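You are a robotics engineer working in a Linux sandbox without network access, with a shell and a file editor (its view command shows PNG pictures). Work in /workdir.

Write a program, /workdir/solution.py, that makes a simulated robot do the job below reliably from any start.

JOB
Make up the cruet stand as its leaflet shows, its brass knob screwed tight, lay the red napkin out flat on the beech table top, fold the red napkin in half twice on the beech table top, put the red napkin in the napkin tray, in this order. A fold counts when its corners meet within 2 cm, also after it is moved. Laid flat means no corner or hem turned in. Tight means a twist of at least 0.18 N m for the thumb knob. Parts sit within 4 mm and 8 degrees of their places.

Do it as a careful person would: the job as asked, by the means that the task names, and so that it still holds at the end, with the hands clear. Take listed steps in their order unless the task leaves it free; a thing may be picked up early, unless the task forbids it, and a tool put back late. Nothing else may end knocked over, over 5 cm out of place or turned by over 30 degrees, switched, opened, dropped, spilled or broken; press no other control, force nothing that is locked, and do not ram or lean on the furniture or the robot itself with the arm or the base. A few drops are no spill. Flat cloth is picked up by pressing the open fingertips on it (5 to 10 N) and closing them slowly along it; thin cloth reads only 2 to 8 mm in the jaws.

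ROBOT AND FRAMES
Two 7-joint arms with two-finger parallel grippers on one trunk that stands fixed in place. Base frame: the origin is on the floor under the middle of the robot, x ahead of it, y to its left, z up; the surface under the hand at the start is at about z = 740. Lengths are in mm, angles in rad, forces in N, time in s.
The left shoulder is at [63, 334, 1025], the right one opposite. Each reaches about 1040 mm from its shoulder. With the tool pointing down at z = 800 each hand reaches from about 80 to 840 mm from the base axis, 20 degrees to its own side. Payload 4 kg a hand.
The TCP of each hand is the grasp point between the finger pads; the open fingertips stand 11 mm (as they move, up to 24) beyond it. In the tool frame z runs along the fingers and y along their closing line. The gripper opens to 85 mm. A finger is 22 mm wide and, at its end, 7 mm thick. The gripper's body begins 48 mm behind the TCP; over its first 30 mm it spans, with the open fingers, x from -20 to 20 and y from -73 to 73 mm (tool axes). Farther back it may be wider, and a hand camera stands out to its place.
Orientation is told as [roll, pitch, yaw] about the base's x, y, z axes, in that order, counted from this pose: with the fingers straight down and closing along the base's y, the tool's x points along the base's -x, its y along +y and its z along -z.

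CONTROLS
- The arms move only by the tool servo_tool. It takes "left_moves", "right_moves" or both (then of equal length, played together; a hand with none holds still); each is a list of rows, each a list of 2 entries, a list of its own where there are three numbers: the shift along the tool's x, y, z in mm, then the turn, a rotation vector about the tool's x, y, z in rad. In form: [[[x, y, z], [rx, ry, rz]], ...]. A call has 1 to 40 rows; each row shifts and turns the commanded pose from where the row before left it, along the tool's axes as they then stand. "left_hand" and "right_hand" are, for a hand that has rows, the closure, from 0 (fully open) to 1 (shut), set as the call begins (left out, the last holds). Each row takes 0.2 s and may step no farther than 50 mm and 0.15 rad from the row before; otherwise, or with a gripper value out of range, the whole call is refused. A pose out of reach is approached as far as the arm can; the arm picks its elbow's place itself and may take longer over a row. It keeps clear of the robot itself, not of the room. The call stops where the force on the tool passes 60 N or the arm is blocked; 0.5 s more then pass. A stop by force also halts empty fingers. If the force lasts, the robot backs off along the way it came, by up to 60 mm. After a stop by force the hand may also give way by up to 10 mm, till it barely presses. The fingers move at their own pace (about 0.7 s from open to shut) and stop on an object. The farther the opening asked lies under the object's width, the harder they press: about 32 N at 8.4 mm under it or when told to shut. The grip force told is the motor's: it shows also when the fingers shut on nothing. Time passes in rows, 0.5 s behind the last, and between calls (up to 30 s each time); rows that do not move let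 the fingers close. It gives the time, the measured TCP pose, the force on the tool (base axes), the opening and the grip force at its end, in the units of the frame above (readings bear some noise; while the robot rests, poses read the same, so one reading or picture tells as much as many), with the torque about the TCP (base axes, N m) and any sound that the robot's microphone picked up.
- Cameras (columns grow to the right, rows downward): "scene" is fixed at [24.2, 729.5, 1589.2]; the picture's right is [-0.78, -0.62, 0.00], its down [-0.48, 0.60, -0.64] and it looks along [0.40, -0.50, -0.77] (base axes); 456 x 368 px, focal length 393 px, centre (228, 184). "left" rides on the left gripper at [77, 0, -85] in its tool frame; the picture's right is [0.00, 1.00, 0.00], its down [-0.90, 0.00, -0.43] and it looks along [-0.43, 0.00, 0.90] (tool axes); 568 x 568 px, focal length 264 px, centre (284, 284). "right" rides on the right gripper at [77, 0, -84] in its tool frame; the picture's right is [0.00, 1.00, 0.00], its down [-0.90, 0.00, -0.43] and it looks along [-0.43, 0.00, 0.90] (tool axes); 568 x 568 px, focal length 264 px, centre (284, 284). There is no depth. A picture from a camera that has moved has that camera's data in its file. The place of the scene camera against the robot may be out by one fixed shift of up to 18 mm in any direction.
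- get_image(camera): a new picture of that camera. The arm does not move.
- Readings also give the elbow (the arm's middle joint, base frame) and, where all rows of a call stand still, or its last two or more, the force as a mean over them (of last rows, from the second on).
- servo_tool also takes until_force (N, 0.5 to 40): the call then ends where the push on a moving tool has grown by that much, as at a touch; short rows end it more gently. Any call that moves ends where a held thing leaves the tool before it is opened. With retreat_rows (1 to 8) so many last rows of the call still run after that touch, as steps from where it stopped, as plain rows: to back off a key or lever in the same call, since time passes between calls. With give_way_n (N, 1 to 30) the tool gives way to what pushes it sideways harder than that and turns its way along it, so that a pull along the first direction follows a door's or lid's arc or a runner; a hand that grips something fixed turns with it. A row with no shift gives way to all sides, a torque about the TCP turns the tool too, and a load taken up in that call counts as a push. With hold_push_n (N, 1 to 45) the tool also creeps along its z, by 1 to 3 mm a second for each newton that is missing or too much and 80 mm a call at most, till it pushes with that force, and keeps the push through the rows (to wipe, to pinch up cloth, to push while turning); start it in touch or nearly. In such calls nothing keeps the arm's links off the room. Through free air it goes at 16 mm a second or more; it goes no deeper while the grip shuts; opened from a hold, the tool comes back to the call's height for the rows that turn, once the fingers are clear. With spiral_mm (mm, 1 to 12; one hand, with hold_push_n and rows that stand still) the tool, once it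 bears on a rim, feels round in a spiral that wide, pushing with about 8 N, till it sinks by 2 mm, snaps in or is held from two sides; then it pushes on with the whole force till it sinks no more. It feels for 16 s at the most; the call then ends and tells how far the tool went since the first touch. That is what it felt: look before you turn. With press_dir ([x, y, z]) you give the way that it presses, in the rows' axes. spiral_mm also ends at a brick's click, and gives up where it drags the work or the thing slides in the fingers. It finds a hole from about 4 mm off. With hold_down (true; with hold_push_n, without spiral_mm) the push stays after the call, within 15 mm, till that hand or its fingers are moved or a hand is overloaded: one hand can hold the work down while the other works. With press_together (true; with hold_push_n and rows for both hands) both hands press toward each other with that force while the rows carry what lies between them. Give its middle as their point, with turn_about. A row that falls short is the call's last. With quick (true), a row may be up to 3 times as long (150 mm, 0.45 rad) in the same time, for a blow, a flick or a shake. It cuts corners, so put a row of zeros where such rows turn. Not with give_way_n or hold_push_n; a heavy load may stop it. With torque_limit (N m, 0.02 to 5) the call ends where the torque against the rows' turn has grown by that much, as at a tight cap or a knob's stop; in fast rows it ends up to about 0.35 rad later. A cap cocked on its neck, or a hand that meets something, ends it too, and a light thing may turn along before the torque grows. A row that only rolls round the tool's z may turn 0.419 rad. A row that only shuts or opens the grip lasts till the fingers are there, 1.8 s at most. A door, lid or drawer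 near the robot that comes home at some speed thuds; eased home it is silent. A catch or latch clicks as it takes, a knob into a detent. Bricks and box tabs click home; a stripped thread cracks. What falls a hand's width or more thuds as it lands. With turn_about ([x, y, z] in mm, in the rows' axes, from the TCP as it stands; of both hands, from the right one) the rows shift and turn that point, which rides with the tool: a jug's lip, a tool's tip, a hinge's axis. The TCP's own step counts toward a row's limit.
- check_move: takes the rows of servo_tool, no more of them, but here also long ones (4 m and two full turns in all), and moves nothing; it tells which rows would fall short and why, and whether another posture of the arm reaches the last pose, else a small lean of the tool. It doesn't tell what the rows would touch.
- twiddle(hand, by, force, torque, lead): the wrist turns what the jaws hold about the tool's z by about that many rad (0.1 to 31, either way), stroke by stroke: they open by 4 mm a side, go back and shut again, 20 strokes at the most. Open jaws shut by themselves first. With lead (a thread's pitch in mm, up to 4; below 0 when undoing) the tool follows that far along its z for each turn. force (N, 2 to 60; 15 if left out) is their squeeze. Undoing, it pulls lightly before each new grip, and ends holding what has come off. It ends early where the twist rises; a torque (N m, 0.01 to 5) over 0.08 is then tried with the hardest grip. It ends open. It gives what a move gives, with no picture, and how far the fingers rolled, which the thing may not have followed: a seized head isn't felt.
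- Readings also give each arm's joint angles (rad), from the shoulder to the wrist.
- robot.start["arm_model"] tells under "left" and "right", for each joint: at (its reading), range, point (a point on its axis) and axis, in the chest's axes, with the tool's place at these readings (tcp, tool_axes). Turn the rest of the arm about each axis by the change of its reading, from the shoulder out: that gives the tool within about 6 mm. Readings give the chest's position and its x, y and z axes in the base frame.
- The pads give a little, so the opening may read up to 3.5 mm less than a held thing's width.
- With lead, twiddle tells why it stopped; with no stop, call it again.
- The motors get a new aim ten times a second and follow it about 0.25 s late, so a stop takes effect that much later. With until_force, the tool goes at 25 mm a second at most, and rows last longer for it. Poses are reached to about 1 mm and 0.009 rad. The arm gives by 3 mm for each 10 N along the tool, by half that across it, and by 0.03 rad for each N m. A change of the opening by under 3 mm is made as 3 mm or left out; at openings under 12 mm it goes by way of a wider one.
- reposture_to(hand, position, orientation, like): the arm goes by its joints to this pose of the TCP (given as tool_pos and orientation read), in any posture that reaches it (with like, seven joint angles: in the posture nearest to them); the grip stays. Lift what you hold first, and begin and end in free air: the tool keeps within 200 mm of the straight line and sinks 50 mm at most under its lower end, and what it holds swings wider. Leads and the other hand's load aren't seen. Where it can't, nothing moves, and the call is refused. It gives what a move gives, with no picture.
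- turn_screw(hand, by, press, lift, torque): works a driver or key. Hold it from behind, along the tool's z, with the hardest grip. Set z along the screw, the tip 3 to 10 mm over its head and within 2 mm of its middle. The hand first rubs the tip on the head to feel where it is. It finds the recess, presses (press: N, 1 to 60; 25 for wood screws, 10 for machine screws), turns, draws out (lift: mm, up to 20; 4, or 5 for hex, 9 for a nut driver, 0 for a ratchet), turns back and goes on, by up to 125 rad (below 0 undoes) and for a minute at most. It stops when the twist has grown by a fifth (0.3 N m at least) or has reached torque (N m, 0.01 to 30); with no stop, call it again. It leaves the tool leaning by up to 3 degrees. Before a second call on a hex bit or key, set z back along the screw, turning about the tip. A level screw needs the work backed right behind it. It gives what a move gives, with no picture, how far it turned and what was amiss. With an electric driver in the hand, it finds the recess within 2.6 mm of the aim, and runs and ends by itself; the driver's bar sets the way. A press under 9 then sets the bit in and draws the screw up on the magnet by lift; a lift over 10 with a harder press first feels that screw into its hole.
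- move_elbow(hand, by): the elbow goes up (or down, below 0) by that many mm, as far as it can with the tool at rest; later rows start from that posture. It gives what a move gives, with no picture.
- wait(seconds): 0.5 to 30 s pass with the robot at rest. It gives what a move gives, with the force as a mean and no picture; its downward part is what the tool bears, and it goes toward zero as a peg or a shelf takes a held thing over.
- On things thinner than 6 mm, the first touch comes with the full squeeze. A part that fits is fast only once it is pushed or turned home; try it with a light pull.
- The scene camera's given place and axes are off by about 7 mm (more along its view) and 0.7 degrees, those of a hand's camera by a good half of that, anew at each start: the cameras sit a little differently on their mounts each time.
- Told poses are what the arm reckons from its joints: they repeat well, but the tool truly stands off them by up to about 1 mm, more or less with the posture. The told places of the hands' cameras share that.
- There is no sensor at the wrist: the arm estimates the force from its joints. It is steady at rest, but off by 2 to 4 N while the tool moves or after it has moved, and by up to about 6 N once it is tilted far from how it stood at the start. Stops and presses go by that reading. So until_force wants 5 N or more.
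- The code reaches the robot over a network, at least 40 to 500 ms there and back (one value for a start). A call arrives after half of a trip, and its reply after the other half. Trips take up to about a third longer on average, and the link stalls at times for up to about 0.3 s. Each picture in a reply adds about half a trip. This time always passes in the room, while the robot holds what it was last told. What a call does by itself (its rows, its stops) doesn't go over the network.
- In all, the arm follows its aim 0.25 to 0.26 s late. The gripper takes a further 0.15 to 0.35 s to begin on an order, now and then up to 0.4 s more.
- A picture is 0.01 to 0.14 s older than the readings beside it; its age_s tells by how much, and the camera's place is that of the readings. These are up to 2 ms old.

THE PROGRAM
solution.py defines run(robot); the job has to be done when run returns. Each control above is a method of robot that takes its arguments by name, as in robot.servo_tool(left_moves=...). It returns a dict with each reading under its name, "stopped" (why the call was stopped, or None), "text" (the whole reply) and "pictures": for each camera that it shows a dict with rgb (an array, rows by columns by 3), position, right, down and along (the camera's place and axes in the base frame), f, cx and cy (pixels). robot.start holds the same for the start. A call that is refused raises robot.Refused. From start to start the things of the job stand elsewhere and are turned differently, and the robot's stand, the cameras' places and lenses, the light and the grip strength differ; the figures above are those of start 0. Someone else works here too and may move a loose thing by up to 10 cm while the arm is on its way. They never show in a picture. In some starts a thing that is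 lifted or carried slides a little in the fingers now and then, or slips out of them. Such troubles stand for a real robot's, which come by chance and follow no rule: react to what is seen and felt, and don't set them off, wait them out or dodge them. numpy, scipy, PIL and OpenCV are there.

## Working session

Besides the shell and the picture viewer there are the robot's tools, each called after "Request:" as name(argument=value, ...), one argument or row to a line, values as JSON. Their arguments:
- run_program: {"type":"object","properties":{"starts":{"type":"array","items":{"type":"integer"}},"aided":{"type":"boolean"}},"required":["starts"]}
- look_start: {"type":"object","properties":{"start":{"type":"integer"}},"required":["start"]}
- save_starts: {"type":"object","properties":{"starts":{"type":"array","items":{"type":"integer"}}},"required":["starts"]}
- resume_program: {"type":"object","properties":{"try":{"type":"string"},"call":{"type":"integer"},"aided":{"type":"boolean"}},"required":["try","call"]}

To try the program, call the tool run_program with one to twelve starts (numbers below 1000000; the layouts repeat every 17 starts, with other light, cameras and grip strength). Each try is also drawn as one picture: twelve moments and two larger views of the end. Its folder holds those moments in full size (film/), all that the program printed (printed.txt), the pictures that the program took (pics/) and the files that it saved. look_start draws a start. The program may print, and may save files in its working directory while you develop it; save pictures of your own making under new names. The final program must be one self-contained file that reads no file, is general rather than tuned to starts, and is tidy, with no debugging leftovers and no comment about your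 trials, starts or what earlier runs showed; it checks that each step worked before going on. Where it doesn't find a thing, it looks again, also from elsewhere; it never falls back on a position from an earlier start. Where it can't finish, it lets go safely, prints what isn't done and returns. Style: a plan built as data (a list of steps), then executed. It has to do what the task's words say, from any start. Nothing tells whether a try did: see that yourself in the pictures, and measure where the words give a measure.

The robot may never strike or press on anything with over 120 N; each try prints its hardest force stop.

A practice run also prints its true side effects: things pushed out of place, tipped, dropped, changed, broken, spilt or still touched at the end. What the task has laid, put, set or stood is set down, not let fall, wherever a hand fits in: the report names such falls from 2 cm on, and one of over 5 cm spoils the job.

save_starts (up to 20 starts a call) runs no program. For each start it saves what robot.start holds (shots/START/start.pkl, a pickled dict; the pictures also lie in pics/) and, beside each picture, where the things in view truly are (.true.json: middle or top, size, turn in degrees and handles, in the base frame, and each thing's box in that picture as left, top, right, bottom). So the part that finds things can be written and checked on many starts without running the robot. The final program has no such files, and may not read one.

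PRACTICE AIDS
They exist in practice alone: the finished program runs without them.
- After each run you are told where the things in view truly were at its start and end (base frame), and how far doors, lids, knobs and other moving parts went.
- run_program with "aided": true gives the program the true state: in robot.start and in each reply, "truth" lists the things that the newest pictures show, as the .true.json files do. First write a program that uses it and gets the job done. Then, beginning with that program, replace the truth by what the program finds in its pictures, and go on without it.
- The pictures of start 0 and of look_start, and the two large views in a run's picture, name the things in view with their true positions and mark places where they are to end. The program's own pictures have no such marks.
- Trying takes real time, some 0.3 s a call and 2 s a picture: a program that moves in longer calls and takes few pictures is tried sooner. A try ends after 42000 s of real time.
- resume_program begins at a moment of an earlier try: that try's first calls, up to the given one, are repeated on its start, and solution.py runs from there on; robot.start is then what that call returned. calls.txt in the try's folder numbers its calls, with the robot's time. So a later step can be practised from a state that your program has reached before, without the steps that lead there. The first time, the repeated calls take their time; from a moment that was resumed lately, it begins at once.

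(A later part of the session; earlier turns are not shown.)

```bash
cd /workdir && cat src/h_napkin.py
```

```text
# ---------------------------------------------------------------- the napkin's steps

HALF = SIDE / 2


class Napkin:
    """Spreading, folding and stowing the napkin."""

    def __init__(self, place, cruet):
        self.place, self.body, self.cruet = place, place.body, cruet
        self.hands = ClothHands(place)
        self.tray = self.basket = self.spot = self.cloth = self.jutting = None
        self.surveys, self.stalls, self.folded, self.ply, self.depth = 0, 0, False, 2.2, 0

    # ---- looking

    def survey(self):
        """Find the tray and the basket, and choose the spot on the beech top with the most room."""
        place = self.place
        aside = 45 * heading(2.4 * self.surveys) * min(self.surveys, 1)
        self.surveys += 1
        self.body.heeds_losses = False
        place.park("left")
        views = [place.view_from("right", aside + [x, y, 1060], down(0, lean))
                 for x, y, lean in ((420, -350, 0), (420, -50, 0), (600, -50, 0.2), (600, -350, 0.2))]
        if self.spot is None:
            calibrate(place.eyes["right"], views)
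        self.tray, self.basket = (find_box(views, kind, place.table) for kind in (TRAY, BASKET))
        spots = mesh(max(place.table.front + 180, 480) + np.arange(0, 30, 10),
                     place.table.left - np.arange(340, 560, 5), LYING).reshape(-1, 3)
        cloud = self.obstacles()
        room = (np.abs(spots[:, None, :2] - cloud[None, cloud[:, 2] < 790, :2]) - [30, 0]).max(2).min(1)
        self.spot = spots[np.argmax(np.minimum(room, 215) - 0.15 * np.abs(spots[:, 1] - 30))]

    def obstacles(self):
        return np.vstack([self.cruet.obstacles(None)[::3], *(part for box in (self.tray, self.basket) for part in (box.cloud(), box.lid()))])

    def look(self):
        """The napkin as it shows from over the work spot, else from other sides."""
        self.hands.part()
        self.place.park("left")
        views = [self.place.view_from("right", at(self.spot, 1040), TOOL_DOWN)]
        for aside in ([120, -220, 0], [-60, -220, 0], [0, 120, 0], None):
            try:
                self.cloth = Cloth(views, self.spot, 480)
                if self.cloth.is_whole() or aside is None:
                    return self.cloth
            except Failed:
                if aside is None:
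                    raise
            views.append(self.place.view_from("right", at(self.spot + aside, 1060), down(0, 0.2 * (aside[0] > 0))))

    # ---- spreading

    def draw_out(self, box):
        """Drag the napkin from a box onto the work spot by a bit of it that lies in a corner."""
        place, hands, hand = self.place, self.hands, "right"
        yaw = bearing(box.middle - self.body.arms[hand].shoulder)
        views = [place.view_from(hand, at(box.middle - 110 * heading(yaw), 930), down(yaw, 0.25))]
        if box is self.basket:
            box = self.basket = find_box(views, BASKET, place.table)
        heap, goal = Cloth(views, box.middle, 170, box.kind.floor + 8), self.spot + [-135, 165, 0]
        corner = min((box.point(box.kind.half * signs, box.kind.floor) for signs in itertools.product((1, -1), repeat=2)),
                     key=lambda point: apart(point, goal - 65 * LEFTWARD))
        closing = box.axes[:, 1]
        axes, rim = hands.level_axes(hand, corner, closing), box.cloud()
        spots = heap.plane[::3, ::3].reshape(-1, 3) + UP * (11 * abs(axes[2, 0]) - 8)
        spots = spots[np.all([heap.covers(spots + by * closing) for by in (-20, 0, 20)], 0) & (box.outside_by(spots) < -12)]
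        point = next((spot for spot in spots[np.argsort(np.linalg.norm(spots - corner, axis=1))]
                      if clearance(*tips_at(spot, axes, 36), 36, rim) > 7), None)
        if point is None:
            raise Failed(f"the fingers find no place to take the napkin in the {box.kind.name}")
        hands.pinch(heap, {hand: point}, closing, {hand: axes}, 36)
        self.drag(hand, point, closing, goal)

    def drag(self, hand, point, closing, goal, height=75):
        """Draw the pinched napkin to a point of the table, at first so high above it, and let go."""
        hands, way, axes = self.hands, unit(at(goal - point, 0)), self.body.aim[hand][1]
        stops = (at(point + min(9000 / height, apart(point, goal) / 2) * way, TABLE + height),
                 at(goal - min(100, apart(point, goal) / 3) * way, TABLE + max(35, height / 3.6)), at(goal, TABLE + 10))

        def winds_up(turned):
            poses = [hands.reaching(hand, stop, turned) for stop in stops]
            return any(abs(self.body.foresee(hand, poses[:count])[0][6]) > 2.7 for count in (1, 2, 3))

        yaws = wrap(2 * (bearing(way) - bearing(closing))) / 2 + np.array(sorted(np.arange(-2.4, 2.5, 0.3), key=abs))
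        choices = [down(bearing(axes[:, 1]) - np.pi / 2 + yaw) for yaw in yaws if abs(yaw) < 2]
        turned = next(itertools.filterfalse(winds_up, choices), axes)
        hands.lead({hand: at(point, TABLE + height)}, {hand: axes})
        for stop in stops:
            hands.lead({hand: stop}, {hand: turned})
        hands.release(hand, heading(bearing(turned[:, 1])))

    def pinch_axes(self, points):
        """Tool axes with which both hands can pinch at {hand: point}, if there are any."""
        line, cloud = unit(points["left"] - points["right"]), self.obstacles()
        poses = {h: self.hands.reaching(h, points[h], facing(line), 48) for h in HANDS}
        stretch = max(self.body.arms[hand].stretch(*pose) for hand, pose in poses.items())
        if apart(*points.values()) > 170 and (abs(line[0]) < 0.8 or stretch < 0.93) and all(
                points[h][0] > self.place.table.front + 12 and abs(pose[1][2, 1]) < 0.04 and pose[1][2, 2] < -0.93
                and clearance(*pose, 48, cloud) > 6 for h, pose in poses.items()):
            return {hand: pose[1] for hand, pose in poses.items()}
        return None

    def holds(self, cloth):
        """Pairs of points to lift the napkin by, the best first: neighbouring corners, else tips far apart.

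        Hung from opposite corners it would fold onto itself, so a lone corner is taken some way along its edge.
        Where it lies double, the fingers nip the very edge, so as to take only the layer that sticks out."""
        options, peaks = [], cloth.peaks()
        pairs = list(itertools.permutations(peaks, 2))
        double = cloth.area < 0.6 * SIDE ** 2 and (self.stalls or self.folded) or cloth.area < 0.5 * SIDE ** 2
        ends = [id(first) for first, second in pairs if apart(first.point, second.point) > 400]
        for first, second in pairs:
            gap, points = apart(first.point, second.point), [p.point + 36 * p.inward for p in (first, second)]
            line = unit(second.point - first.point)
            likely = first.likeness > 0.45 or cloth.area > 0.65 * SIDE ** 2 or id(second) in ends and cloth.area > 0.4 * SIDE ** 2
            if likely and 0.45 < first.inward @ line < 0.9 and 250 < gap < 345:
                inward = across(line) * np.sign(across(line) @ first.inward)
                points = [peak.point + along * line + 10 * inward for peak, along in ((first, 35), (second, -35))]
                options.append((1000 + 200 * (first.likeness + second.likeness) - abs(gap - SIDE) / 2,
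                                [cloth.edge(point + 15 * inward, -inward) - 3 * inward if double and id(peak) not in ends
                                 else point for peak, point in zip((first, second), points)]))
                continue
            if first.likeness > 0.65 and gap > 345:
                for sign in (1, -1):
                    edge, inward = (turn(UP * side * np.pi / 4) @ first.inward for side in (sign, -sign))
                    length = apart(first.point, cloth.edge(first.point + 12 * first.inward, edge))
                    options.append((gap + length, [first.point + np.clip(length - 22, 21, 105) * edge + 26 * inward, points[1]]))
            options.append((gap, points))
        for peak, sign in itertools.product(peaks, (1, -1)):
            end = cloth.straight_end(peak.point, sign)
            length, line = apart(peak.point, end), unit(end - peak.point)
            if peak.likeness > 0.65 and 225 < length < 345 and not double:
                inward = across(line) * np.sign(across(line) @ peak.inward)
                options.append((250 + length, [cloth.edge(peak.point + along * line + 25 * inward, -inward) + 10 * inward
                                               for along in (35, length - 15)]))
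        holds = []
        for _, points in sorted(options, key=lambda option: -option[0]):
            points = dict(zip(HANDS, sorted(points, key=lambda point: -point[1])))
            if apart(*points.values()) > 0.6 * max(apart(*p) for _, p in options) and self.pinch_axes(points) \
                    and all(max(apart(points[h], other[h]) for h in HANDS) > 40 for other in holds):
                holds.append(points)
        return holds

    def thickest(self, cloth, points):
        """How thick a pinch may be: a nip at the very edge is to take one layer only."""
        return np.inf if cloth.covers(np.array(list(points.values()))).any() else self.ply + 0.25

    def gather(self, cloth):
        """Drag the napkin onto the work spot with one hand, by the bit nearest to where that is to end."""
        goal, cloud = self.spot + [-135, 165, 0], self.obstacles()
        for peak in sorted(cloth.peaks(), key=lambda peak: apart(peak.point, goal) - 1000 * (apart(peak.point, goal) > 150)):
            point, hand = peak.point + 30 * peak.inward, "left" if peak.point[1] > self.spot[1] + 80 else "right"
            axes = self.hands.level_axes(hand, point, peak.inward)
            if point[0] > self.place.table.front + 12 and min(box.outside_by(point) for box in (self.tray, self.basket)) > 0 \
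                    and clearance(*tips_at(point, axes, 48), 48, cloud) > 6:
                self.place.park("right" if hand == "left" else "left")
                self.hands.pinch(cloth, {hand: point}, peak.inward, {hand: axes})
                return self.drag(hand, point, peak.inward, goal if apart(point, goal) > 150 else self.spot + [100, -100, 0])
        raise Failed("the fingers find no place to take the napkin")

    def peel(self, cloth):
        """Nip the edge of a bundle beside its best corner and lift it high, so that its layers fall open."""
        goal, cloud = self.spot + [-135, 165, 0], self.obstacles()
        choices = [(peak, turn(UP * sign * np.pi / 4) @ peak.inward, turn(UP * -sign * np.pi / 4) @ peak.inward)
                   for peak in sorted(cloth.peaks(), key=lambda peak: -peak.likeness) for sign in (1, -1)]
        for peak, edge, inward in choices[self.stalls // 3 % 4:] + choices:
            point = cloth.edge(peak.point + 30 * edge + 30 * inward, -inward) - 3 * inward
            hand = "left" if point[1] > self.spot[1] + 80 else "right"
            axes = self.hands.level_axes(hand, point, edge)
            if point[0] > self.place.table.front + 12 and clearance(*tips_at(point, axes, 48), 48, cloud) > 6:
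                self.place.park("right" if hand == "left" else "left")
                self.hands.pinch(cloth, {hand: point}, edge, {hand: axes}, thickest=self.thickest(cloth, {hand: point}))
                self.hands.lead({hand: at(point, TABLE + 200)}, {hand: axes})
                return self.drag(hand, self.spot + [130, -130, 0], edge, goal, 340)
        raise Failed("the fingers find no place to take the napkin")

    def take(self, cloth, points):
        """Pinch the napkin with both hands, closing along the line between them."""
        hands, line = self.hands, unit(points["left"] - points["right"])
        hands.pinch(cloth, points, line, {h: hands.reaching(h, points[h], facing(line), 48)[1] for h in HANDS},
                    thickest=self.thickest(cloth, points))
        DEV(self, "pinched", 2)

    def hang(self, points, widest):
        """Lift the napkin by two points and pull it taut between them over the work spot; tells the hands' distance."""
        hands, span = self.hands, apart(*points.values())
        hands.carry(sum(points.values()) / 2, unit(points["left"] - points["right"]), span, 110, 25)
        hands.carry(self.spot, LEFTWARD, span - 15, 335, 30)
        return hands.tauten(self.spot, 335, widest)

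    def draw_down(self, span, way):
        """Lay the hanging napkin onto the work spot, drawing it one way along a lane with room for the hands.

        Hung by two corners and drawn ahead, it goes over the table's edge, which combs its lower corners out."""
        if way[0] > 0 and 205 < span < 262:
            start = at([self.place.table.front - 32, self.spot[1]], LYING)
            end = self.spot[0] + 145 - start[0]
            profile = (0, 320), (0, 190), (90, 160), (200, 115), (end - 70, 60), (end, 10)
        else:
            hang = np.interp(span, [240, 340], [SIDE - 25, 235])
            start = np.maximum(self.spot - way * (hang - 90), [305, -np.inf, 0])
            profile = (0, hang + 30), (0, hang - 3), (70, hang - 38), (0.52 * hang, 0.58 * hang), (hang - 30, 60), (hang + 55, 10)
        stops, cloud = [(start + along * way, height) for along, height in profile], self.obstacles()

        def worth(lane):
            shift, slack = lane
            room = min(clearance(*tips_at(at(middle + (shift + sign * (span - slack + 52) / 2) * LEFTWARD, TABLE + height),
                                          down(np.pi), 52), 52, cloud) for middle, height in stops[3:] for sign in (1, -1))
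            return min(room, 20) - 0.02 * abs(shift - max(span / 2 - 130, 0)) - 0.1 * slack

        shift, slack = max(itertools.product(np.arange(-60, 91, 15), (0, 40, 80, 120)), key=worth)
        for middle, height in stops[:-1]:
            self.hands.carry(middle + shift * LEFTWARD, LEFTWARD, span - slack, height)
        self.hands.set_down(stops[-1][0] + shift * LEFTWARD, way, span - slack, (-18, -17, -14, -4, 0))

    def hem(self, cloth, outward):
        """Where the hands take the two corners of the spread napkin's far or near hem."""
        corners = {hand: cloth.corner(outward, sign * cloth.directions()[1]) for hand, sign in SIDES.items()}
        line, outward = crosswise(corners, outward)
        return {h: cloth.edge(corners[h] - 35 * sign * line - 25 * outward, outward) - 10 * outward for h, sign in SIDES.items()}

    def lay_flat(self):
        """Hang the napkin up and lay it down till it is spread, with no corner turned in."""
        for _ in range(14):
            before, cloth = self.cloth, self.look()
            self.stalls = self.stalls + 1 if before and abs(cloth.area - before.area) < 0.06 * SIDE ** 2 else 0
            spread, holds, ahead = cloth.area / SIDE ** 2, self.holds(cloth), cloth.directions()[0]
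            flaws = cloth.flaws(0.55) if spread > 0.88 else []
            ways = sorted((-ahead, ahead), key=lambda way: sum(way @ flaw > 0 for flaw in flaws)) if spread > 0.88 else ()
            holds = [hem for hem in (self.hem(cloth, way) for way in ways) if self.pinch_axes(hem)][:1 + (self.stalls > 3)] or holds
            points = holds[self.stalls // 2 % len(holds)] if holds else None
            DEV(self, "look", 1, cloth, points)
            log(">>   flaws", len(flaws), [round(p.likeness * 100) for p in cloth.peaks()])
            if spread > 0.915 and not flaws:
                return
            boxes = [box for box in (self.basket, self.tray) if np.mean(box.outside_by(cloth.outline) < 10) > 0.6]
            if boxes:
                self.draw_out(boxes[0])
            elif spread < 0.28 and (self.folded or self.stalls % 3 == 2):
                self.peel(cloth)
            elif points:
                way = AHEAD * np.sign(across(points["left"] - points["right"]) @ (cloth.middle - points["left"]))
                self.take(cloth, points)
                self.draw_down(self.hang(points, 380), AHEAD if flaws and self.stalls else way)
            else:
                self.gather(cloth)
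            self.folded = self.folded and bool(boxes)
        raise Failed("the napkin would not lie flat")

    # ---- folding

    def corners_ahead(self, expected, way, line, within):
        """The corners that the hands are to fold onto, as their own cameras show them."""
        seen = {h: Cloth([self.place.look(h).unmasked()], expected[h], 140).tip(1.3 * way + sign * line) + way
                for h, sign in SIDES.items()}
        log(">>   goals", *(g.round().astype(int).tolist() for g in seen.values()))
        return {hand: seen[hand] if apart(seen[hand], expected[hand]) < within else expected[hand] for hand in HANDS}

    def fold_once(self):
        """Hang the napkin by its near corners, draw its lower half onto the table over the edge and bring the upper half back."""
        hands, points, way = self.hands, self.hem(self.cloth, -self.cloth.directions()[0]), -AHEAD
        self.take(self.cloth, points)
        if not all(1.4 < self.body.width(hand) < 2.7 for hand in HANDS):
            hands.unpinch(crosswise(points, way)[0])
            raise Failed("the fingers did not take the corners cleanly")
        span = self.hang(points, 270)
        if not 213 < span < 231:
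            self.draw_down(span, way)
            raise Failed("the fingers took too much or too little of the corners")
        self.folded, self.ply = True, max(map(self.body.width, HANDS))
        front = self.place.table.front
        hem = at([front + 36, max(self.tray.cloud()[:, 1].max() + 185, np.interp(front, [250, 400], [90, 30]))], LYING)
        for along, height in ((-68, 320), (-68, 215), (20, 170), (80, 135), (166, 135)):
            hands.carry(hem + along * AHEAD, LEFTWARD, span, height)
        DEV(self, "pulled", 2)
        goals = {hand: hem + sign * HALF * LEFTWARD for hand, sign in SIDES.items()}
        for within, stops in ((0, ((102, 115), (45, 64))), (40, ((20, 45),)), (15, ((12, 38),))):
            goals = self.corners_ahead(goals, -AHEAD, LEFTWARD, within) if within else goals
            DEV(self, "goal", 2)
            line, way = crosswise(goals, way)
            ends = {h: goals[h] - 13 * way - 46 * sign * line for h, sign in SIDES.items()}
            line, way = crosswise(ends, way)
            for back, height in stops:
                hands.carry(sum(ends.values()) / 2 - back * way, line, span, height, 15)
        hands.set_down(sum(ends.values()) / 2, way, min(span, apart(*ends.values())), (12, 5, 0, 0, 0))

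    def jut_spot(self, hand, cloth, twist, ys):
        """The first of these places along the table's edge with room for the folded napkin and for the hand that takes its corner."""
        cloud, side = self.obstacles(), SIDES[hand]
        length = np.ptp(cloth.outline @ cloth.directions()[1])
        for least_yaw, y in itertools.product((-0.01, -0.11, -0.21), ys):
            corner = at([self.place.table.front - JUT[hand], y], LYING)
            ahead, outward = ((cloud - corner) @ turn(UP * twist) * [1, side, 0]).T[:2]
            if not np.any((ahead < HALF + 12) & (-length - 12 < outward) & (outward < 26)) and all(
                    self.hands.clamping(hand, corner + [JUT[hand] - 18, slack, 0], cloud, least_yaw) for slack in (-6, 6)):
                return corner
        raise Failed("there is no room for the napkin at the table's edge")

    def jut(self, hand, twist, ys):
        """Slide the folded napkin till its near corner on this hand's side juts over the table's edge; tells where to take it."""
        place, side, cloth = self.place, SIDES[hand], self.cloth
        goal = self.jut_spot(hand, cloth, twist, ys)
        place.park("right" if hand == "left" else "left")
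        for tries in range(4):
            view = place.view_from(hand, at([place.table.front + 45, cloth.middle[1] + 40 * side], 1000), down(np.pi))
            cloth = self.cloth = Cloth([view], cloth.middle, 330)
            ahead, left = cloth.directions()
            inner = cloth.edge(cloth.tip(side * left - ahead) + 35 * (ahead - side * left), side * left)
            near = inner - ahead * cloth.extent(inner, -ahead, -side * left, range(10, 30, 3))
            depth = cloth.extent(near + 60 * ahead, ahead, -side * left, range(45, 110, 5))
            brink = place.table.brink(view, near + 60 * side * left)
            if near[0] > brink - 12:
                self.depth = depth
            near = self.jutting = near - ahead * max(self.depth - depth, 0)
            goal[0] = brink - JUT[hand] - self.hands.shortfall
            DEV(self, "jut", 1, cloth)
            log(">>   by", (goal - near).round(), round(twist - bearing(ahead), 2), "depth", round(self.depth), "goal", goal)
            if np.all(np.abs([*(goal - near)[:2], twist - bearing(ahead)]) < np.array([4, 8, 0.05]) * (1 + tries / 3)):
                return cloth.edge(near + (brink - 6 - near[0]) * ahead - 25 * side * left, side * LEFTWARD) * [0, 1, 1] + (brink - 18) * AHEAD
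            offset = np.array([85, -80 * side, 0])
            self.hands.slide(hand, near + turn(UP * bearing(ahead)) @ offset, goal + turn(UP * twist) @ offset, (bearing(ahead), twist))
            cloth.middle = cloth.middle + goal - near
        raise Failed("the corner does not jut over the table's edge")

    def fold_twice(self):
        """Turn the left end of the strip over onto the right end, held by its corners and by its spine."""
        hands, arm = self.hands, self.body.arms["right"]
        ys = np.arange(100, 360, 5)
        easy = max(y for y in ys if arm.stretch(*tips_at([self.place.table.front + 137, y + 15, TABLE], TOOL_DOWN)) < 0.97)
        edge = self.jut("left", 0.17, sorted(ys[ys < easy + 45], key=lambda y: abs(y - easy)))
        ahead, left = self.cloth.directions()
        ends, goals = ({h: self.cloth.corner(way, -sign * ahead) for h, sign in SIDES.items()} for way in (left, -left))
        ends["left"] = self.jutting
        spine = self.cloth.edge(ends["right"] - 20 * ahead - 30 * left, left)
        leaned = [down(bearing(-ahead), lean) for lean in np.arange(0.08, -0.4, -0.04)]
        way = hands.clamp("left", edge, self.obstacles(), self.ply - 0.45)
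        hands.clasp(self.cloth, "right", spine, left, next((r for r in leaned if arm.stretch(*tips_at(spine, r)) < 0.985), leaned[-1]))
        held = {hand: hands.tips(hand) for hand in HANDS}
        yaws = np.array([bearing(way), 2 * bearing(left) - bearing(way)]) + np.pi / 2
        lands = {h: goals[h] + (ends[h] - held[h]) @ left * left + ((held[h] - ends[h]) @ ahead + 6 - 2 * sign) * ahead
                 for h, sign in SIDES.items()}
        for share, lead, lean in ((0.06, 0, 0.65), (0.18, 0, 0.45), (0.33, 0, 0.25), (0.5, 0, 0.1), (0.7, 0.03, 0), (0.85, 0.08, 0)):
            shares = {"left": share, "right": share + lead}
            hands.lead_close({h: at(held[h] + s * (lands[h] - held[h]), TABLE + min(108 * (4 * s * (1 - s)) ** 0.8, 210 - 200 * s))
                              for h, s in shares.items()},
                             {"left": down(np.interp(share, [0.3, 0.9], yaws), lean, -np.pi / 2),
                              "right": turn(AHEAD * 0.62 * share ** 2) @ down(bearing(-ahead), 0.24)})
            DEV(self, f"over{share}")
        hands.release("right", -left, 30)
        self.place.park("right")
        self.land_corner(goals["left"], lands["left"] - goals["left"], left, yaws[1])

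    def land_corner(self, goal, tab, left, yaw):
        """Lay the corner in the left hand onto the one under it, the fingers as flat as the room and the reach allow."""
        hands, arm, cloud = self.hands, self.body.arms["left"], self.obstacles()

        def fits(lean):
            pose = tips_at(goal + tab - 20 * left + (11 + 18 * np.sin(lean)) * UP, down(yaw, lean, np.pi / 2), 36)
            return clearance(*pose, 36, cloud) > 2 and arm.stretch(pose[0] + 70 * UP, pose[1]) < 0.95

        lean = next(filter(fits, np.arange(0.85, 0.3, -0.05)), 0.3)
        for within, stops in ((35, ((17, 25, 0.2),)), (12, ((7, 17, 0.75 * lean), (0, 12, lean)))):
            seen = Cloth([self.place.look("left").unmasked()], goal, 140).tip(across(left) - 1.5 * left)
            log(">>   goal", seen, goal)
            goal = seen if apart(seen, goal) < within else goal
            for back, height, slant in stops:
                hands.lead_close({"left": at(goal + tab + back * left, TABLE + height)}, {"left": down(yaw, slant, np.pi / 2)})
        DEV(self, "landed")
        hands.release("left", -left)
        DEV(self, "open")

    def check_shape(self, length, width):
        """Make sure that the napkin lies as a neat rectangle of this size from left to right and from near to far."""
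        cloth = self.look()
        DEV(self, "strip" if length > HALF else "packet", 1, cloth)
        size = np.array([np.ptp(cloth.outline @ way) for way in cloth.directions()[::-1]])
        log(">>   size", size.round(), round(cloth.area / length / width, 2))
        if np.abs(size - [length, width]).max() > 40 or abs(cloth.area / (length * width) - 1) > 0.25:
            raise Failed("the corners of the napkin do not meet")

    # ---- stowing

    def stow(self):
        """Draw the folded napkin by all four corners over the tray's rim, low, so that its layers stay together."""
        hands, hand = self.hands, "right"
        if self.tray.outside_by(self.cloth.outline).max() < 0:
            return
        tray = self.tray = find_box([self.place.view_from(hand, at(self.tray.middle, 1040), TOOL_DOWN)], TRAY, self.place.table)
        edge = self.jut(hand, -0.08, self.cloth.tip(-LEFTWARD)[1] + np.arange(0, 260, 5))
        way = hands.clamp(hand, edge, self.obstacles(), 1.4, lift=True)
        start, yaw = hands.tips(hand), wrap(4 * tray.angle) / 4
        ahead, right = heading(yaw), heading(yaw - np.pi / 2)
        stops = [(start + [10, -16, 4], 0.8), (start + [70, -66, 24], 0.8)]
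        stops += [(tray.middle + back * -ahead + aside * right + height * UP, lean)
                  for back, aside, height, lean in ((-40, -60, 110, 0.5), (0, -12, 95, 0.5), (48, 22, 50, 0.4), (72, 40, 16, 0.25))]
        for point, lean in stops:
            hands.lead_close({hand: point}, {hand: down(bearing(way) - np.pi / 2, lean, bearing(-way))})
            DEV(self, "drag", 2)
        hands.release(hand, way)

    def check_tray(self):
        """Make sure that the napkin lies in the tray, still folded."""
        view = self.place.view_from("right", at(self.tray.middle, 1000), TOOL_DOWN)
        cloth = self.cloth = Cloth([view], self.tray.middle, 200, TRAY.floor + 6)
        DEV(self, "stowed", 1, cloth)
        size = np.array([np.ptp(cloth.outline @ way) for way in cloth.directions()[::-1]])
        log(">>   size", size.round(), round(cloth.area / HALF ** 2, 2))
        if self.tray.outside_by(cloth.outline).max() > 0 or size.max() > HALF + 50:
            raise Failed("the napkin does not lie folded in the tray")

    def let_go(self):
        """Lower what the hands still hold onto the table, and draw them clear."""
        body, hands = self.body, self.hands
        body.play({hand: [body.aim[hand]] * 3 for hand in HANDS})
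        hands.holding = tuple(hand for hand in hands.holding if not hands.empty([hand]))
        here = {hand: hands.tips(hand) for hand in hands.holding}
        axes, height = {h: body.aim[h][1] for h in here}, max((point[2] - TABLE for point in here.values()), default=0)
        if len(here) == 1 and height > 150:
            hand, = here
            hands.part()
            self.place.park("right" if hand == "left" else "left")
            self.drag(hand, self.spot + [130, -130, 0], axes[hand][:, 1], self.spot + [-135, 165, 0], 340)
        elif here:
            hands.holding, middle = (), sum(here.values()) / len(here)
            for goal, level in ((self.spot + 90 * AHEAD, height), (self.spot - 120 * AHEAD, 20)) if height > 150 else ((middle, 20),):
                hands.lead({h: at(p - middle + goal, TABLE + level) for h, p in here.items()}, axes)
        hands.assume(dict(body.aim), 50)
        hands.rise(HANDS, 60)
        hands.part()
        for hand in HANDS:
            self.place.withdraw(hand)
```

```bash
cd /workdir && grep -n -A22 "#49[0-9] " runs/182_start157/log.txt | awk 'NR<=60' | cut -c1-230 | tail -45; echo ------; grep -n -B14 -A8 "cannot reach" runs/182_start166/log.txt | cut -c1-230 | head -50
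```

```text
558:#490 997.3 servo R2 [357.4, 303.4, 833.1] [0.0, -0.04, -2.98] q[0.5, -0.4, 1.5, -0.8] F[0, 1, -1] w38.9 g0.1  [4s] 
559:#491   pic right [[220.0, 292.0, 757.0], [223.0, 290.0, 756.0], [275.0, -12.0, 742.0], [283.0, -16.0, 741.0]] 0.51
560:#492 998.6 servo R3 [351.2, 303.3, 774.3] [0.04, -0.04, -2.98] q[0.5, -0.4, 1.5, -0.9] F[1, -2, 0] w38.9 g0.0  [5s] 
561:#493 999.4 servo R1 [351.4, 302.1, 772.4] [0.05, -0.04, -2.98] q[0.5, -0.4, 1.5, -0.9] F[4, 1, -2] w38.9 g0.0  [3s] 
562:#494 1000.2 servo R1 [350.3, 302.6, 773.5] [0.04, -0.04, -2.98] q[0.5, -0.5, 1.5, -0.9] F[2, 0, -2] w38.9 g0.1  [3s] 
563:#495 1002.2 servo R7 [351.3, 303.6, 762.7] [0.04, -0.03, -2.98] q[0.5, -0.5, 1.4, -0.8] F[1, -2, 7] w39.1 g0.9  [7s] 
564:#496 1003.4 servo R3 [351.2, 301.2, 763.8] [0.04, -0.04, -2.98] q[0.5, -0.5, 1.5, -0.8] F[3, 5, 6] w31.6 g1.9  [5s] 
565:#497 1004.5 servo R3 [350.7, 296.6, 764.6] [0.07, -0.03, -2.98] q[0.5, -0.5, 1.5, -0.9] F[1, 6, 6] w23.5 g2.5  [5s] 
566:#498 1005.7 servo R3 [351.3, 292.1, 765.0] [0.09, -0.04, -2.99] q[0.4, -0.5, 1.5, -0.9] F[2, 4, 6] w13.9 g1.8  [5s] 
567:#499 1007.7 servo R7 [352.6, 285.3, 766.4] [0.1, -0.05, -2.98] q[0.5, -0.5, 1.5, -0.9] F[1, 4, 4] w8.1 g12.8  [10s] 
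568-#500 1010.1 servo R1 [351.6, 286.0, 769.3] [0.1, -0.05, -2.98] q[0.5, -0.5, 1.5, -0.9] F[2, 0, 0] w10.7 g0.0  [13s] 
569-#501 1011.5 servo R1 [351.0, 287.1, 772.6] [0.1, -0.04, -2.98] q[0.5, -0.5, 1.5, -0.9] F[2, 0, 2] w2.0 g33.3  [5s] 
570-#502   pic right [[220.0, 292.0, 757.0], [223.0, 290.0, 756.0], [275.0, -12.0, 742.0], [284.0, -15.0, 741.0]] 0.49
571->>   clasped  #502 10 [223, 290, 756] [-3, 2, 1] 32 [284, -15, 741] [-9, 3, 1] tips [([230, 276, 747], 2.0), ([350, 285, 749], 2.0)]
572-#503 1013.1 servo L4 [239.7, 274.4, 791.3] [0.64, -0.31, -3.1] q[2.4, -0.4, 0.6, 0.8] F[1, -1, -1] w2.0 g33.0 R4 [365.4, 261.5, 783.3] [-0.22, -0.4, -2.89] q[0.6, -0.7, 1.5, -0.6] F[2, 1, -1] w2.0 g32.7  [7s] 
573-#504 1014.4 servo L3 [246.9, 237.0, 832.2] [0.43, -0.34, -3.09] q[2.4, -0.3, 0.7, 0.3] F[1, -1, 0] w2.0 g33.0 R3 [371.8, 234.0, 831.6] [-0.18, -0.47, -2.91] q[0.5, -0.7, 1.7, -0.6] F[2, 0, -1] w2.0 g32.9  [6s] 
574-#505 1015.5 servo L3 [251.4, 192.2, 861.8] [0.23, -0.17, -3.09] q[2.4, -0.2, 0.6, -0.2] F[-1, -1, 0] w2.0 g32.7 R3 [377.8, 195.5, 861.3] [-0.1, -0.38, -2.96] q[0.8, -0.6, 1.6, -0.6] F[3, 0, -1] w2.0 g33.5  [6s] 
575-#506 1016.9 servo L3 [257.5, 142.3, 872.5] [0.1, -0.01, -3.02] q[2.4, 0.1, 0.5, -0.9] F[0, 0, 2] w2.0 g32.8 R3 [383.2, 148.3, 871.2] [-0.16, -0.2, -2.95] q[1.2, -0.5, 1.3, -0.4] F[3, 2, -1] w2.0 g32.4  [7s] 
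576-#507 1021.1 servo L4 [271.2, 86.2, 835.1] [0.01, 0.0, -2.94] q[2.2, 1.1, 1.1, -2.2] F[3, -1, 0] w2.0 g33.5 R4 [396.0, 83.6, 826.7] [-0.3, -0.18, -2.92] q[1.5, -0.7, 1.0, -0.0] F[2, 0, 0] w2.0 g32.9  [18s] 
577-#508 1021.8 servo L4 [272.5, 85.9, 835.2] [0.01, 0.0, -2.94] q[2.2, 1.1, 1.1, -2.2] F[6, -2, 0] w2.0 g33.0 R4 [395.7, 70.5, 816.2] [-0.34, -0.18, -2.91] q[1.6, -0.7, 1.0, 0.1] F[-2, 2, 1] w2.0 g33.0  [4s] {'left hand out of re
578-!! FAILED fold2 508 the left hand cannot reach [277.  45. 804.]
579-#509 1023.0 servo L3 [272.5, 85.8, 835.2] [0.01, 0.0, -2.94] q[2.2, 1.1, 1.1, -2.2] F[6, -1, 0] w2.0 g32.5 R3 [395.9, 70.7, 816.3] [-0.34, -0.18, -2.91] q[1.6, -0.7, 1.0, 0.1] F[-2, 2, 1] w2.0 g32.5  [4s] 
580-#510 1023.8 servo L3 [274.6, 86.8, 827.1] [0.02, 0.0, -2.93] q[2.3, 1.2, 1.1, -2.2] F[4, -2, -1] w2.0 g32.9 R3 [397.1, 70.7, 805.4] [-0.34, -0.18, -2.91] q[1.6, -0.7, 0.9, 0.1] F[-1, 1, 0] w2.0 g32.9  [4s] {'left hand out of r
581-!! LETGO the left hand cannot reach [272.  86. 784.]
582->> == fold2: False call 510 real 26 min
583-== STEP check1 510
584-#511 1024.9 servo L3 [289.4, 85.4, 913.4] [0.03, 0.04, -2.93] q[2.1, 0.9, 1.3, -2.1] F[29, -6, 4] w2.3 g32.8 R3 [416.8, 74.5, 927.8] [-0.01, -0.04, -2.96] q[1.3, -0.4, 1.2, -0.4] F[-26, 5, -5] w2.0 g32.6  [5s] 
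585-#512 1026.1 servo L3 [313.1, 121.7, 941.7] [0.1, 0.14, -2.99] q[2.2, 1.0, 1.3, -2.0] F[2, -4, 2] w1.7 g32.6 R3 [429.1, 38.4, 947.5] [-0.09, -0.02, -2.97] q[1.4, -0.4, 1.2, -0.3] F[-4, 6, 0] w2.0 g32.6 stopped in row 3 (left ha
586-!! FAILED check1 512 stopped in row 3 (left hand): the arm was blocked; the commanded pose is now the measured one
587-#513 1027.2 servo L3 [313.0, 122.0, 942.0] [0.1, 0.14, -2.99] q[2.2, 1.0, 1.3, -2.0] F[6, -7, 0] w1.7 g33.1 R3 [429.1, 38.3, 946.1] [-0.08, -0.02, -2.97] q[1.4, -0.4, 1.2, -0.3] F[-4, 8, -2] w2.0 g32.8  [4s] {'stops so far': '
588-#514 1029.7 servo L1 [313.7, 120.6, 941.8] [0.1, 0.14, -2.99] q[2.2, 1.0, 1.3, -2.0] F[-1, -1, 1] w50.5 g0.0 R1 [428.6, 39.9, 945.4] [-0.08, -0.02, -2.97] q[1.4, -0.4, 1.2, -0.3] F[3, -1, -3] w50.5 g0.0  [8s] {'stops so far': 
589-#515 1030.6 servo L2 [312.0, 124.4, 1000.8] [0.1, 0.14, -2.98] q[2.1, 0.9, 1.4, -1.9] F[0, 0, -1] w50.5 g0.0 R2 [432.8, 34.4, 1007.0] [-0.07, -0.0, -2.97] q[1.3, -0.3, 1.3, -0.3] F[2, -1, -2] w50.5 g0.1  [1s] {'stops so far': 
------
582-#513 1087.0 servo R1 [449.0, 241.0, 774.0] [0.04, -0.08, -2.91] q[0.4, -0.4, 1.5, -0.6] F[1, 1, 1] w39.7 g0.0  [5s] 
583-#514 1088.0 servo R1 [449.9, 240.1, 772.5] [0.04, -0.08, -2.91] q[0.4, -0.4, 1.5, -0.6] F[0, 2, 1] w39.7 g0.0  [4s] 
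584-#515 1090.2 servo R7 [450.0, 240.7, 763.9] [0.04, -0.08, -2.91] q[0.4, -0.4, 1.5, -0.6] F[0, 1, 6] w39.7 g0.4  [9s] 
585-#516 1091.5 servo R3 [450.8, 239.3, 764.9] [0.04, -0.08, -2.9] q[0.4, -0.4, 1.5, -0.6] F[-1, 3, 7] w31.5 g2.1  [7s] 
586-#517 1092.9 servo R3 [451.8, 233.1, 765.4] [0.07, -0.08, -2.91] q[0.4, -0.4, 1.5, -0.6] F[-1, 5, 7] w22.1 g1.7  [7s] 
587-#518 1094.8 servo R3 [452.6, 230.3, 766.1] [0.09, -0.08, -2.91] q[0.4, -0.4, 1.6, -0.6] F[-3, 4, 9] w16.4 g1.3  [9s] 
588-#519 1097.5 servo R7 [453.4, 222.7, 765.8] [0.1, -0.09, -2.91] q[0.4, -0.4, 1.6, -0.6] F[-2, 2, 5] w3.1 g29.4  [14s] 
589-#520   pic right [[322.0, 231.0, 758.0], [323.0, 223.0, 753.0], [397.0, -76.0, 741.0], [404.0, -74.0, 741.0]] 0.49
590->>   clasped  #520 10 [323, 223, 753] [-1, 8, 5] 32 [404, -74, 741] [-7, -2, 0] tips [([330, 215, 747], 2.1), ([452, 220, 742], 3.1)]
591-#521 1099.3 servo L3 [334.1, 213.1, 793.1] [0.64, -0.12, -2.99] q[2.4, -1.0, 0.4, 1.1] F[1, 0, -3] w2.1 g28.2 R3 [462.2, 203.7, 794.0] [-0.03, -0.2, -2.9] q[0.5, -0.5, 1.6, -0.5] F[-2, 1, 0] w2.7 g28.8  [9s] 
592-#522 1100.7 servo L3 [343.2, 176.1, 833.4] [0.44, -0.09, -2.96] q[2.4, -0.8, 0.5, 0.5] F[-1, 1, -2] w2.1 g28.9 R3 [470.0, 173.9, 833.3] [-0.02, -0.23, -2.9] q[0.5, -0.5, 1.7, -0.5] F[0, 1, 0] w2.7 g29.1  [5s] 
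593-#523 1102.6 servo L3 [355.4, 130.1, 861.9] [0.24, -0.06, -2.95] q[2.2, -0.1, 0.5, -0.5] F[1, 1, -1] w2.1 g28.8 R3 [479.9, 133.9, 861.4] [-0.07, -0.22, -2.89] q[0.7, -0.5, 1.6, -0.4] F[-1, 2, 0] w2.7 g28.8  [10s] 
594-#524 1104.3 servo L3 [367.9, 79.4, 872.5] [0.1, -0.03, -2.92] q[2.0, 0.5, 0.8, -1.3] F[-1, 2, 1] w2.1 g27.9 R3 [491.3, 88.6, 870.6] [-0.16, -0.2, -2.87] q[1.0, -0.5, 1.4, -0.2] F[-1, 2, 0] w2.7 g28.8  [7s] 
595-#525 1106.1 servo L4 [380.1, 35.8, 843.6] [0.02, -0.01, -2.9] q[1.9, 1.2, 1.3, -2.0] F[3, -1, 0] w2.1 g28.3 R4 [506.2, 26.4, 826.9] [-0.3, -0.16, -2.84] q[1.3, -0.6, 1.2, 0.1] F[-3, 2, 2] w2.7 g28.3  [9s] {'left hand out of re
596:!! FAILED fold2 525 the left hand cannot reach [383.  21. 834.]
597-#526 1107.5 servo L3 [380.3, 35.9, 843.7] [0.02, -0.01, -2.9] q[1.9, 1.2, 1.3, -2.0] F[3, -1, 0] w2.1 g28.3 R3 [506.3, 25.6, 826.1] [-0.3, -0.16, -2.84] q[1.3, -0.6, 1.2, 0.1] F[-3, 2, 1] w2.7 g29.2  [6s] 
598-#527 1108.7 servo L3 [381.4, 37.1, 824.5] [0.03, -0.01, -2.9] q[1.9, 1.2, 1.3, -2.0] F[2, 0, -2] w2.1 g28.4 R3 [505.3, 25.8, 796.9] [-0.3, -0.17, -2.84] q[1.3, -0.6, 1.1, 0.1] F[-4, 1, 2] w2.7 g29.4  [4s] {'left hand out of re
599:!! LETGO the left hand cannot reach [380.  36. 784.]
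600->> == fold2: False call 527 real 28 min
601-== STEP check1 527
602-#528 1110.0 servo L3 [391.5, 39.3, 913.3] [0.03, 0.04, -2.88] q[1.8, 1.1, 1.5, -2.0] F[26, -1, -1] w2.1 g28.6 R3 [522.5, 30.7, 918.4] [-0.02, -0.04, -2.88] q[1.1, -0.3, 1.3, -0.2] F[-28, 5, -1] w3.1 g29.1  [6s] 
603-#529 1111.4 servo L3 [423.4, 82.6, 940.6] [0.08, 0.14, -2.91] q[1.9, 1.2, 1.5, -1.9] F[1, 0, -2] w1.7 g29.0 R3 [529.9, 8.4, 942.2] [-0.1, -0.01, -2.89] q[1.2, -0.4, 1.3, -0.1] F[-1, 2, 0] w0.0 g23.6 stopped in row 3 (left hand
604-!! FAILED check1 529 stopped in row 3 (left hand): the arm was blocked; the commanded pose is now the measured one
605-#530 1112.8 servo L3 [424.7, 80.3, 941.4] [0.09, 0.17, -2.91] q[1.9, 1.2, 1.5, -1.9] F[-3, 0, -2] w1.7 g28.8 R3 [533.3, 3.5, 942.8] [-0.11, -0.01, -2.89] q[1.2, -0.4, 1.3, -0.1] F[-1, 1, 1] w0.0 g24.1  [4s] {'stops so far': '1
606-#531 1114.6 servo L1 [424.7, 80.3, 941.4] [0.09, 0.17, -2.91] q[1.9, 1.2, 1.5, -1.9] F[-3, 0, -2] w50.4 g0.0 R1 [533.3, 3.5, 942.8] [-0.11, -0.01, -2.89] q[1.2, -0.4, 1.3, -0.1] F[-1, 1, 1] w49.6 g0.1  [5s] {'stops so far': '1
607-#532 1115.9 servo L2 [424.3, 80.3, 1001.8] [0.1, 0.17, -2.91] q[1.8, 1.1, 1.6, -1.8] F[-1, -1, -1] w50.4 g0.0 R2 [532.7, 3.4, 1003.3] [-0.11, -0.01, -2.89] q[1.1, -0.4, 1.5, -0.1] F[0, 2, 0] w49.6 g0.1  [1s] {'stops so far': '
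```

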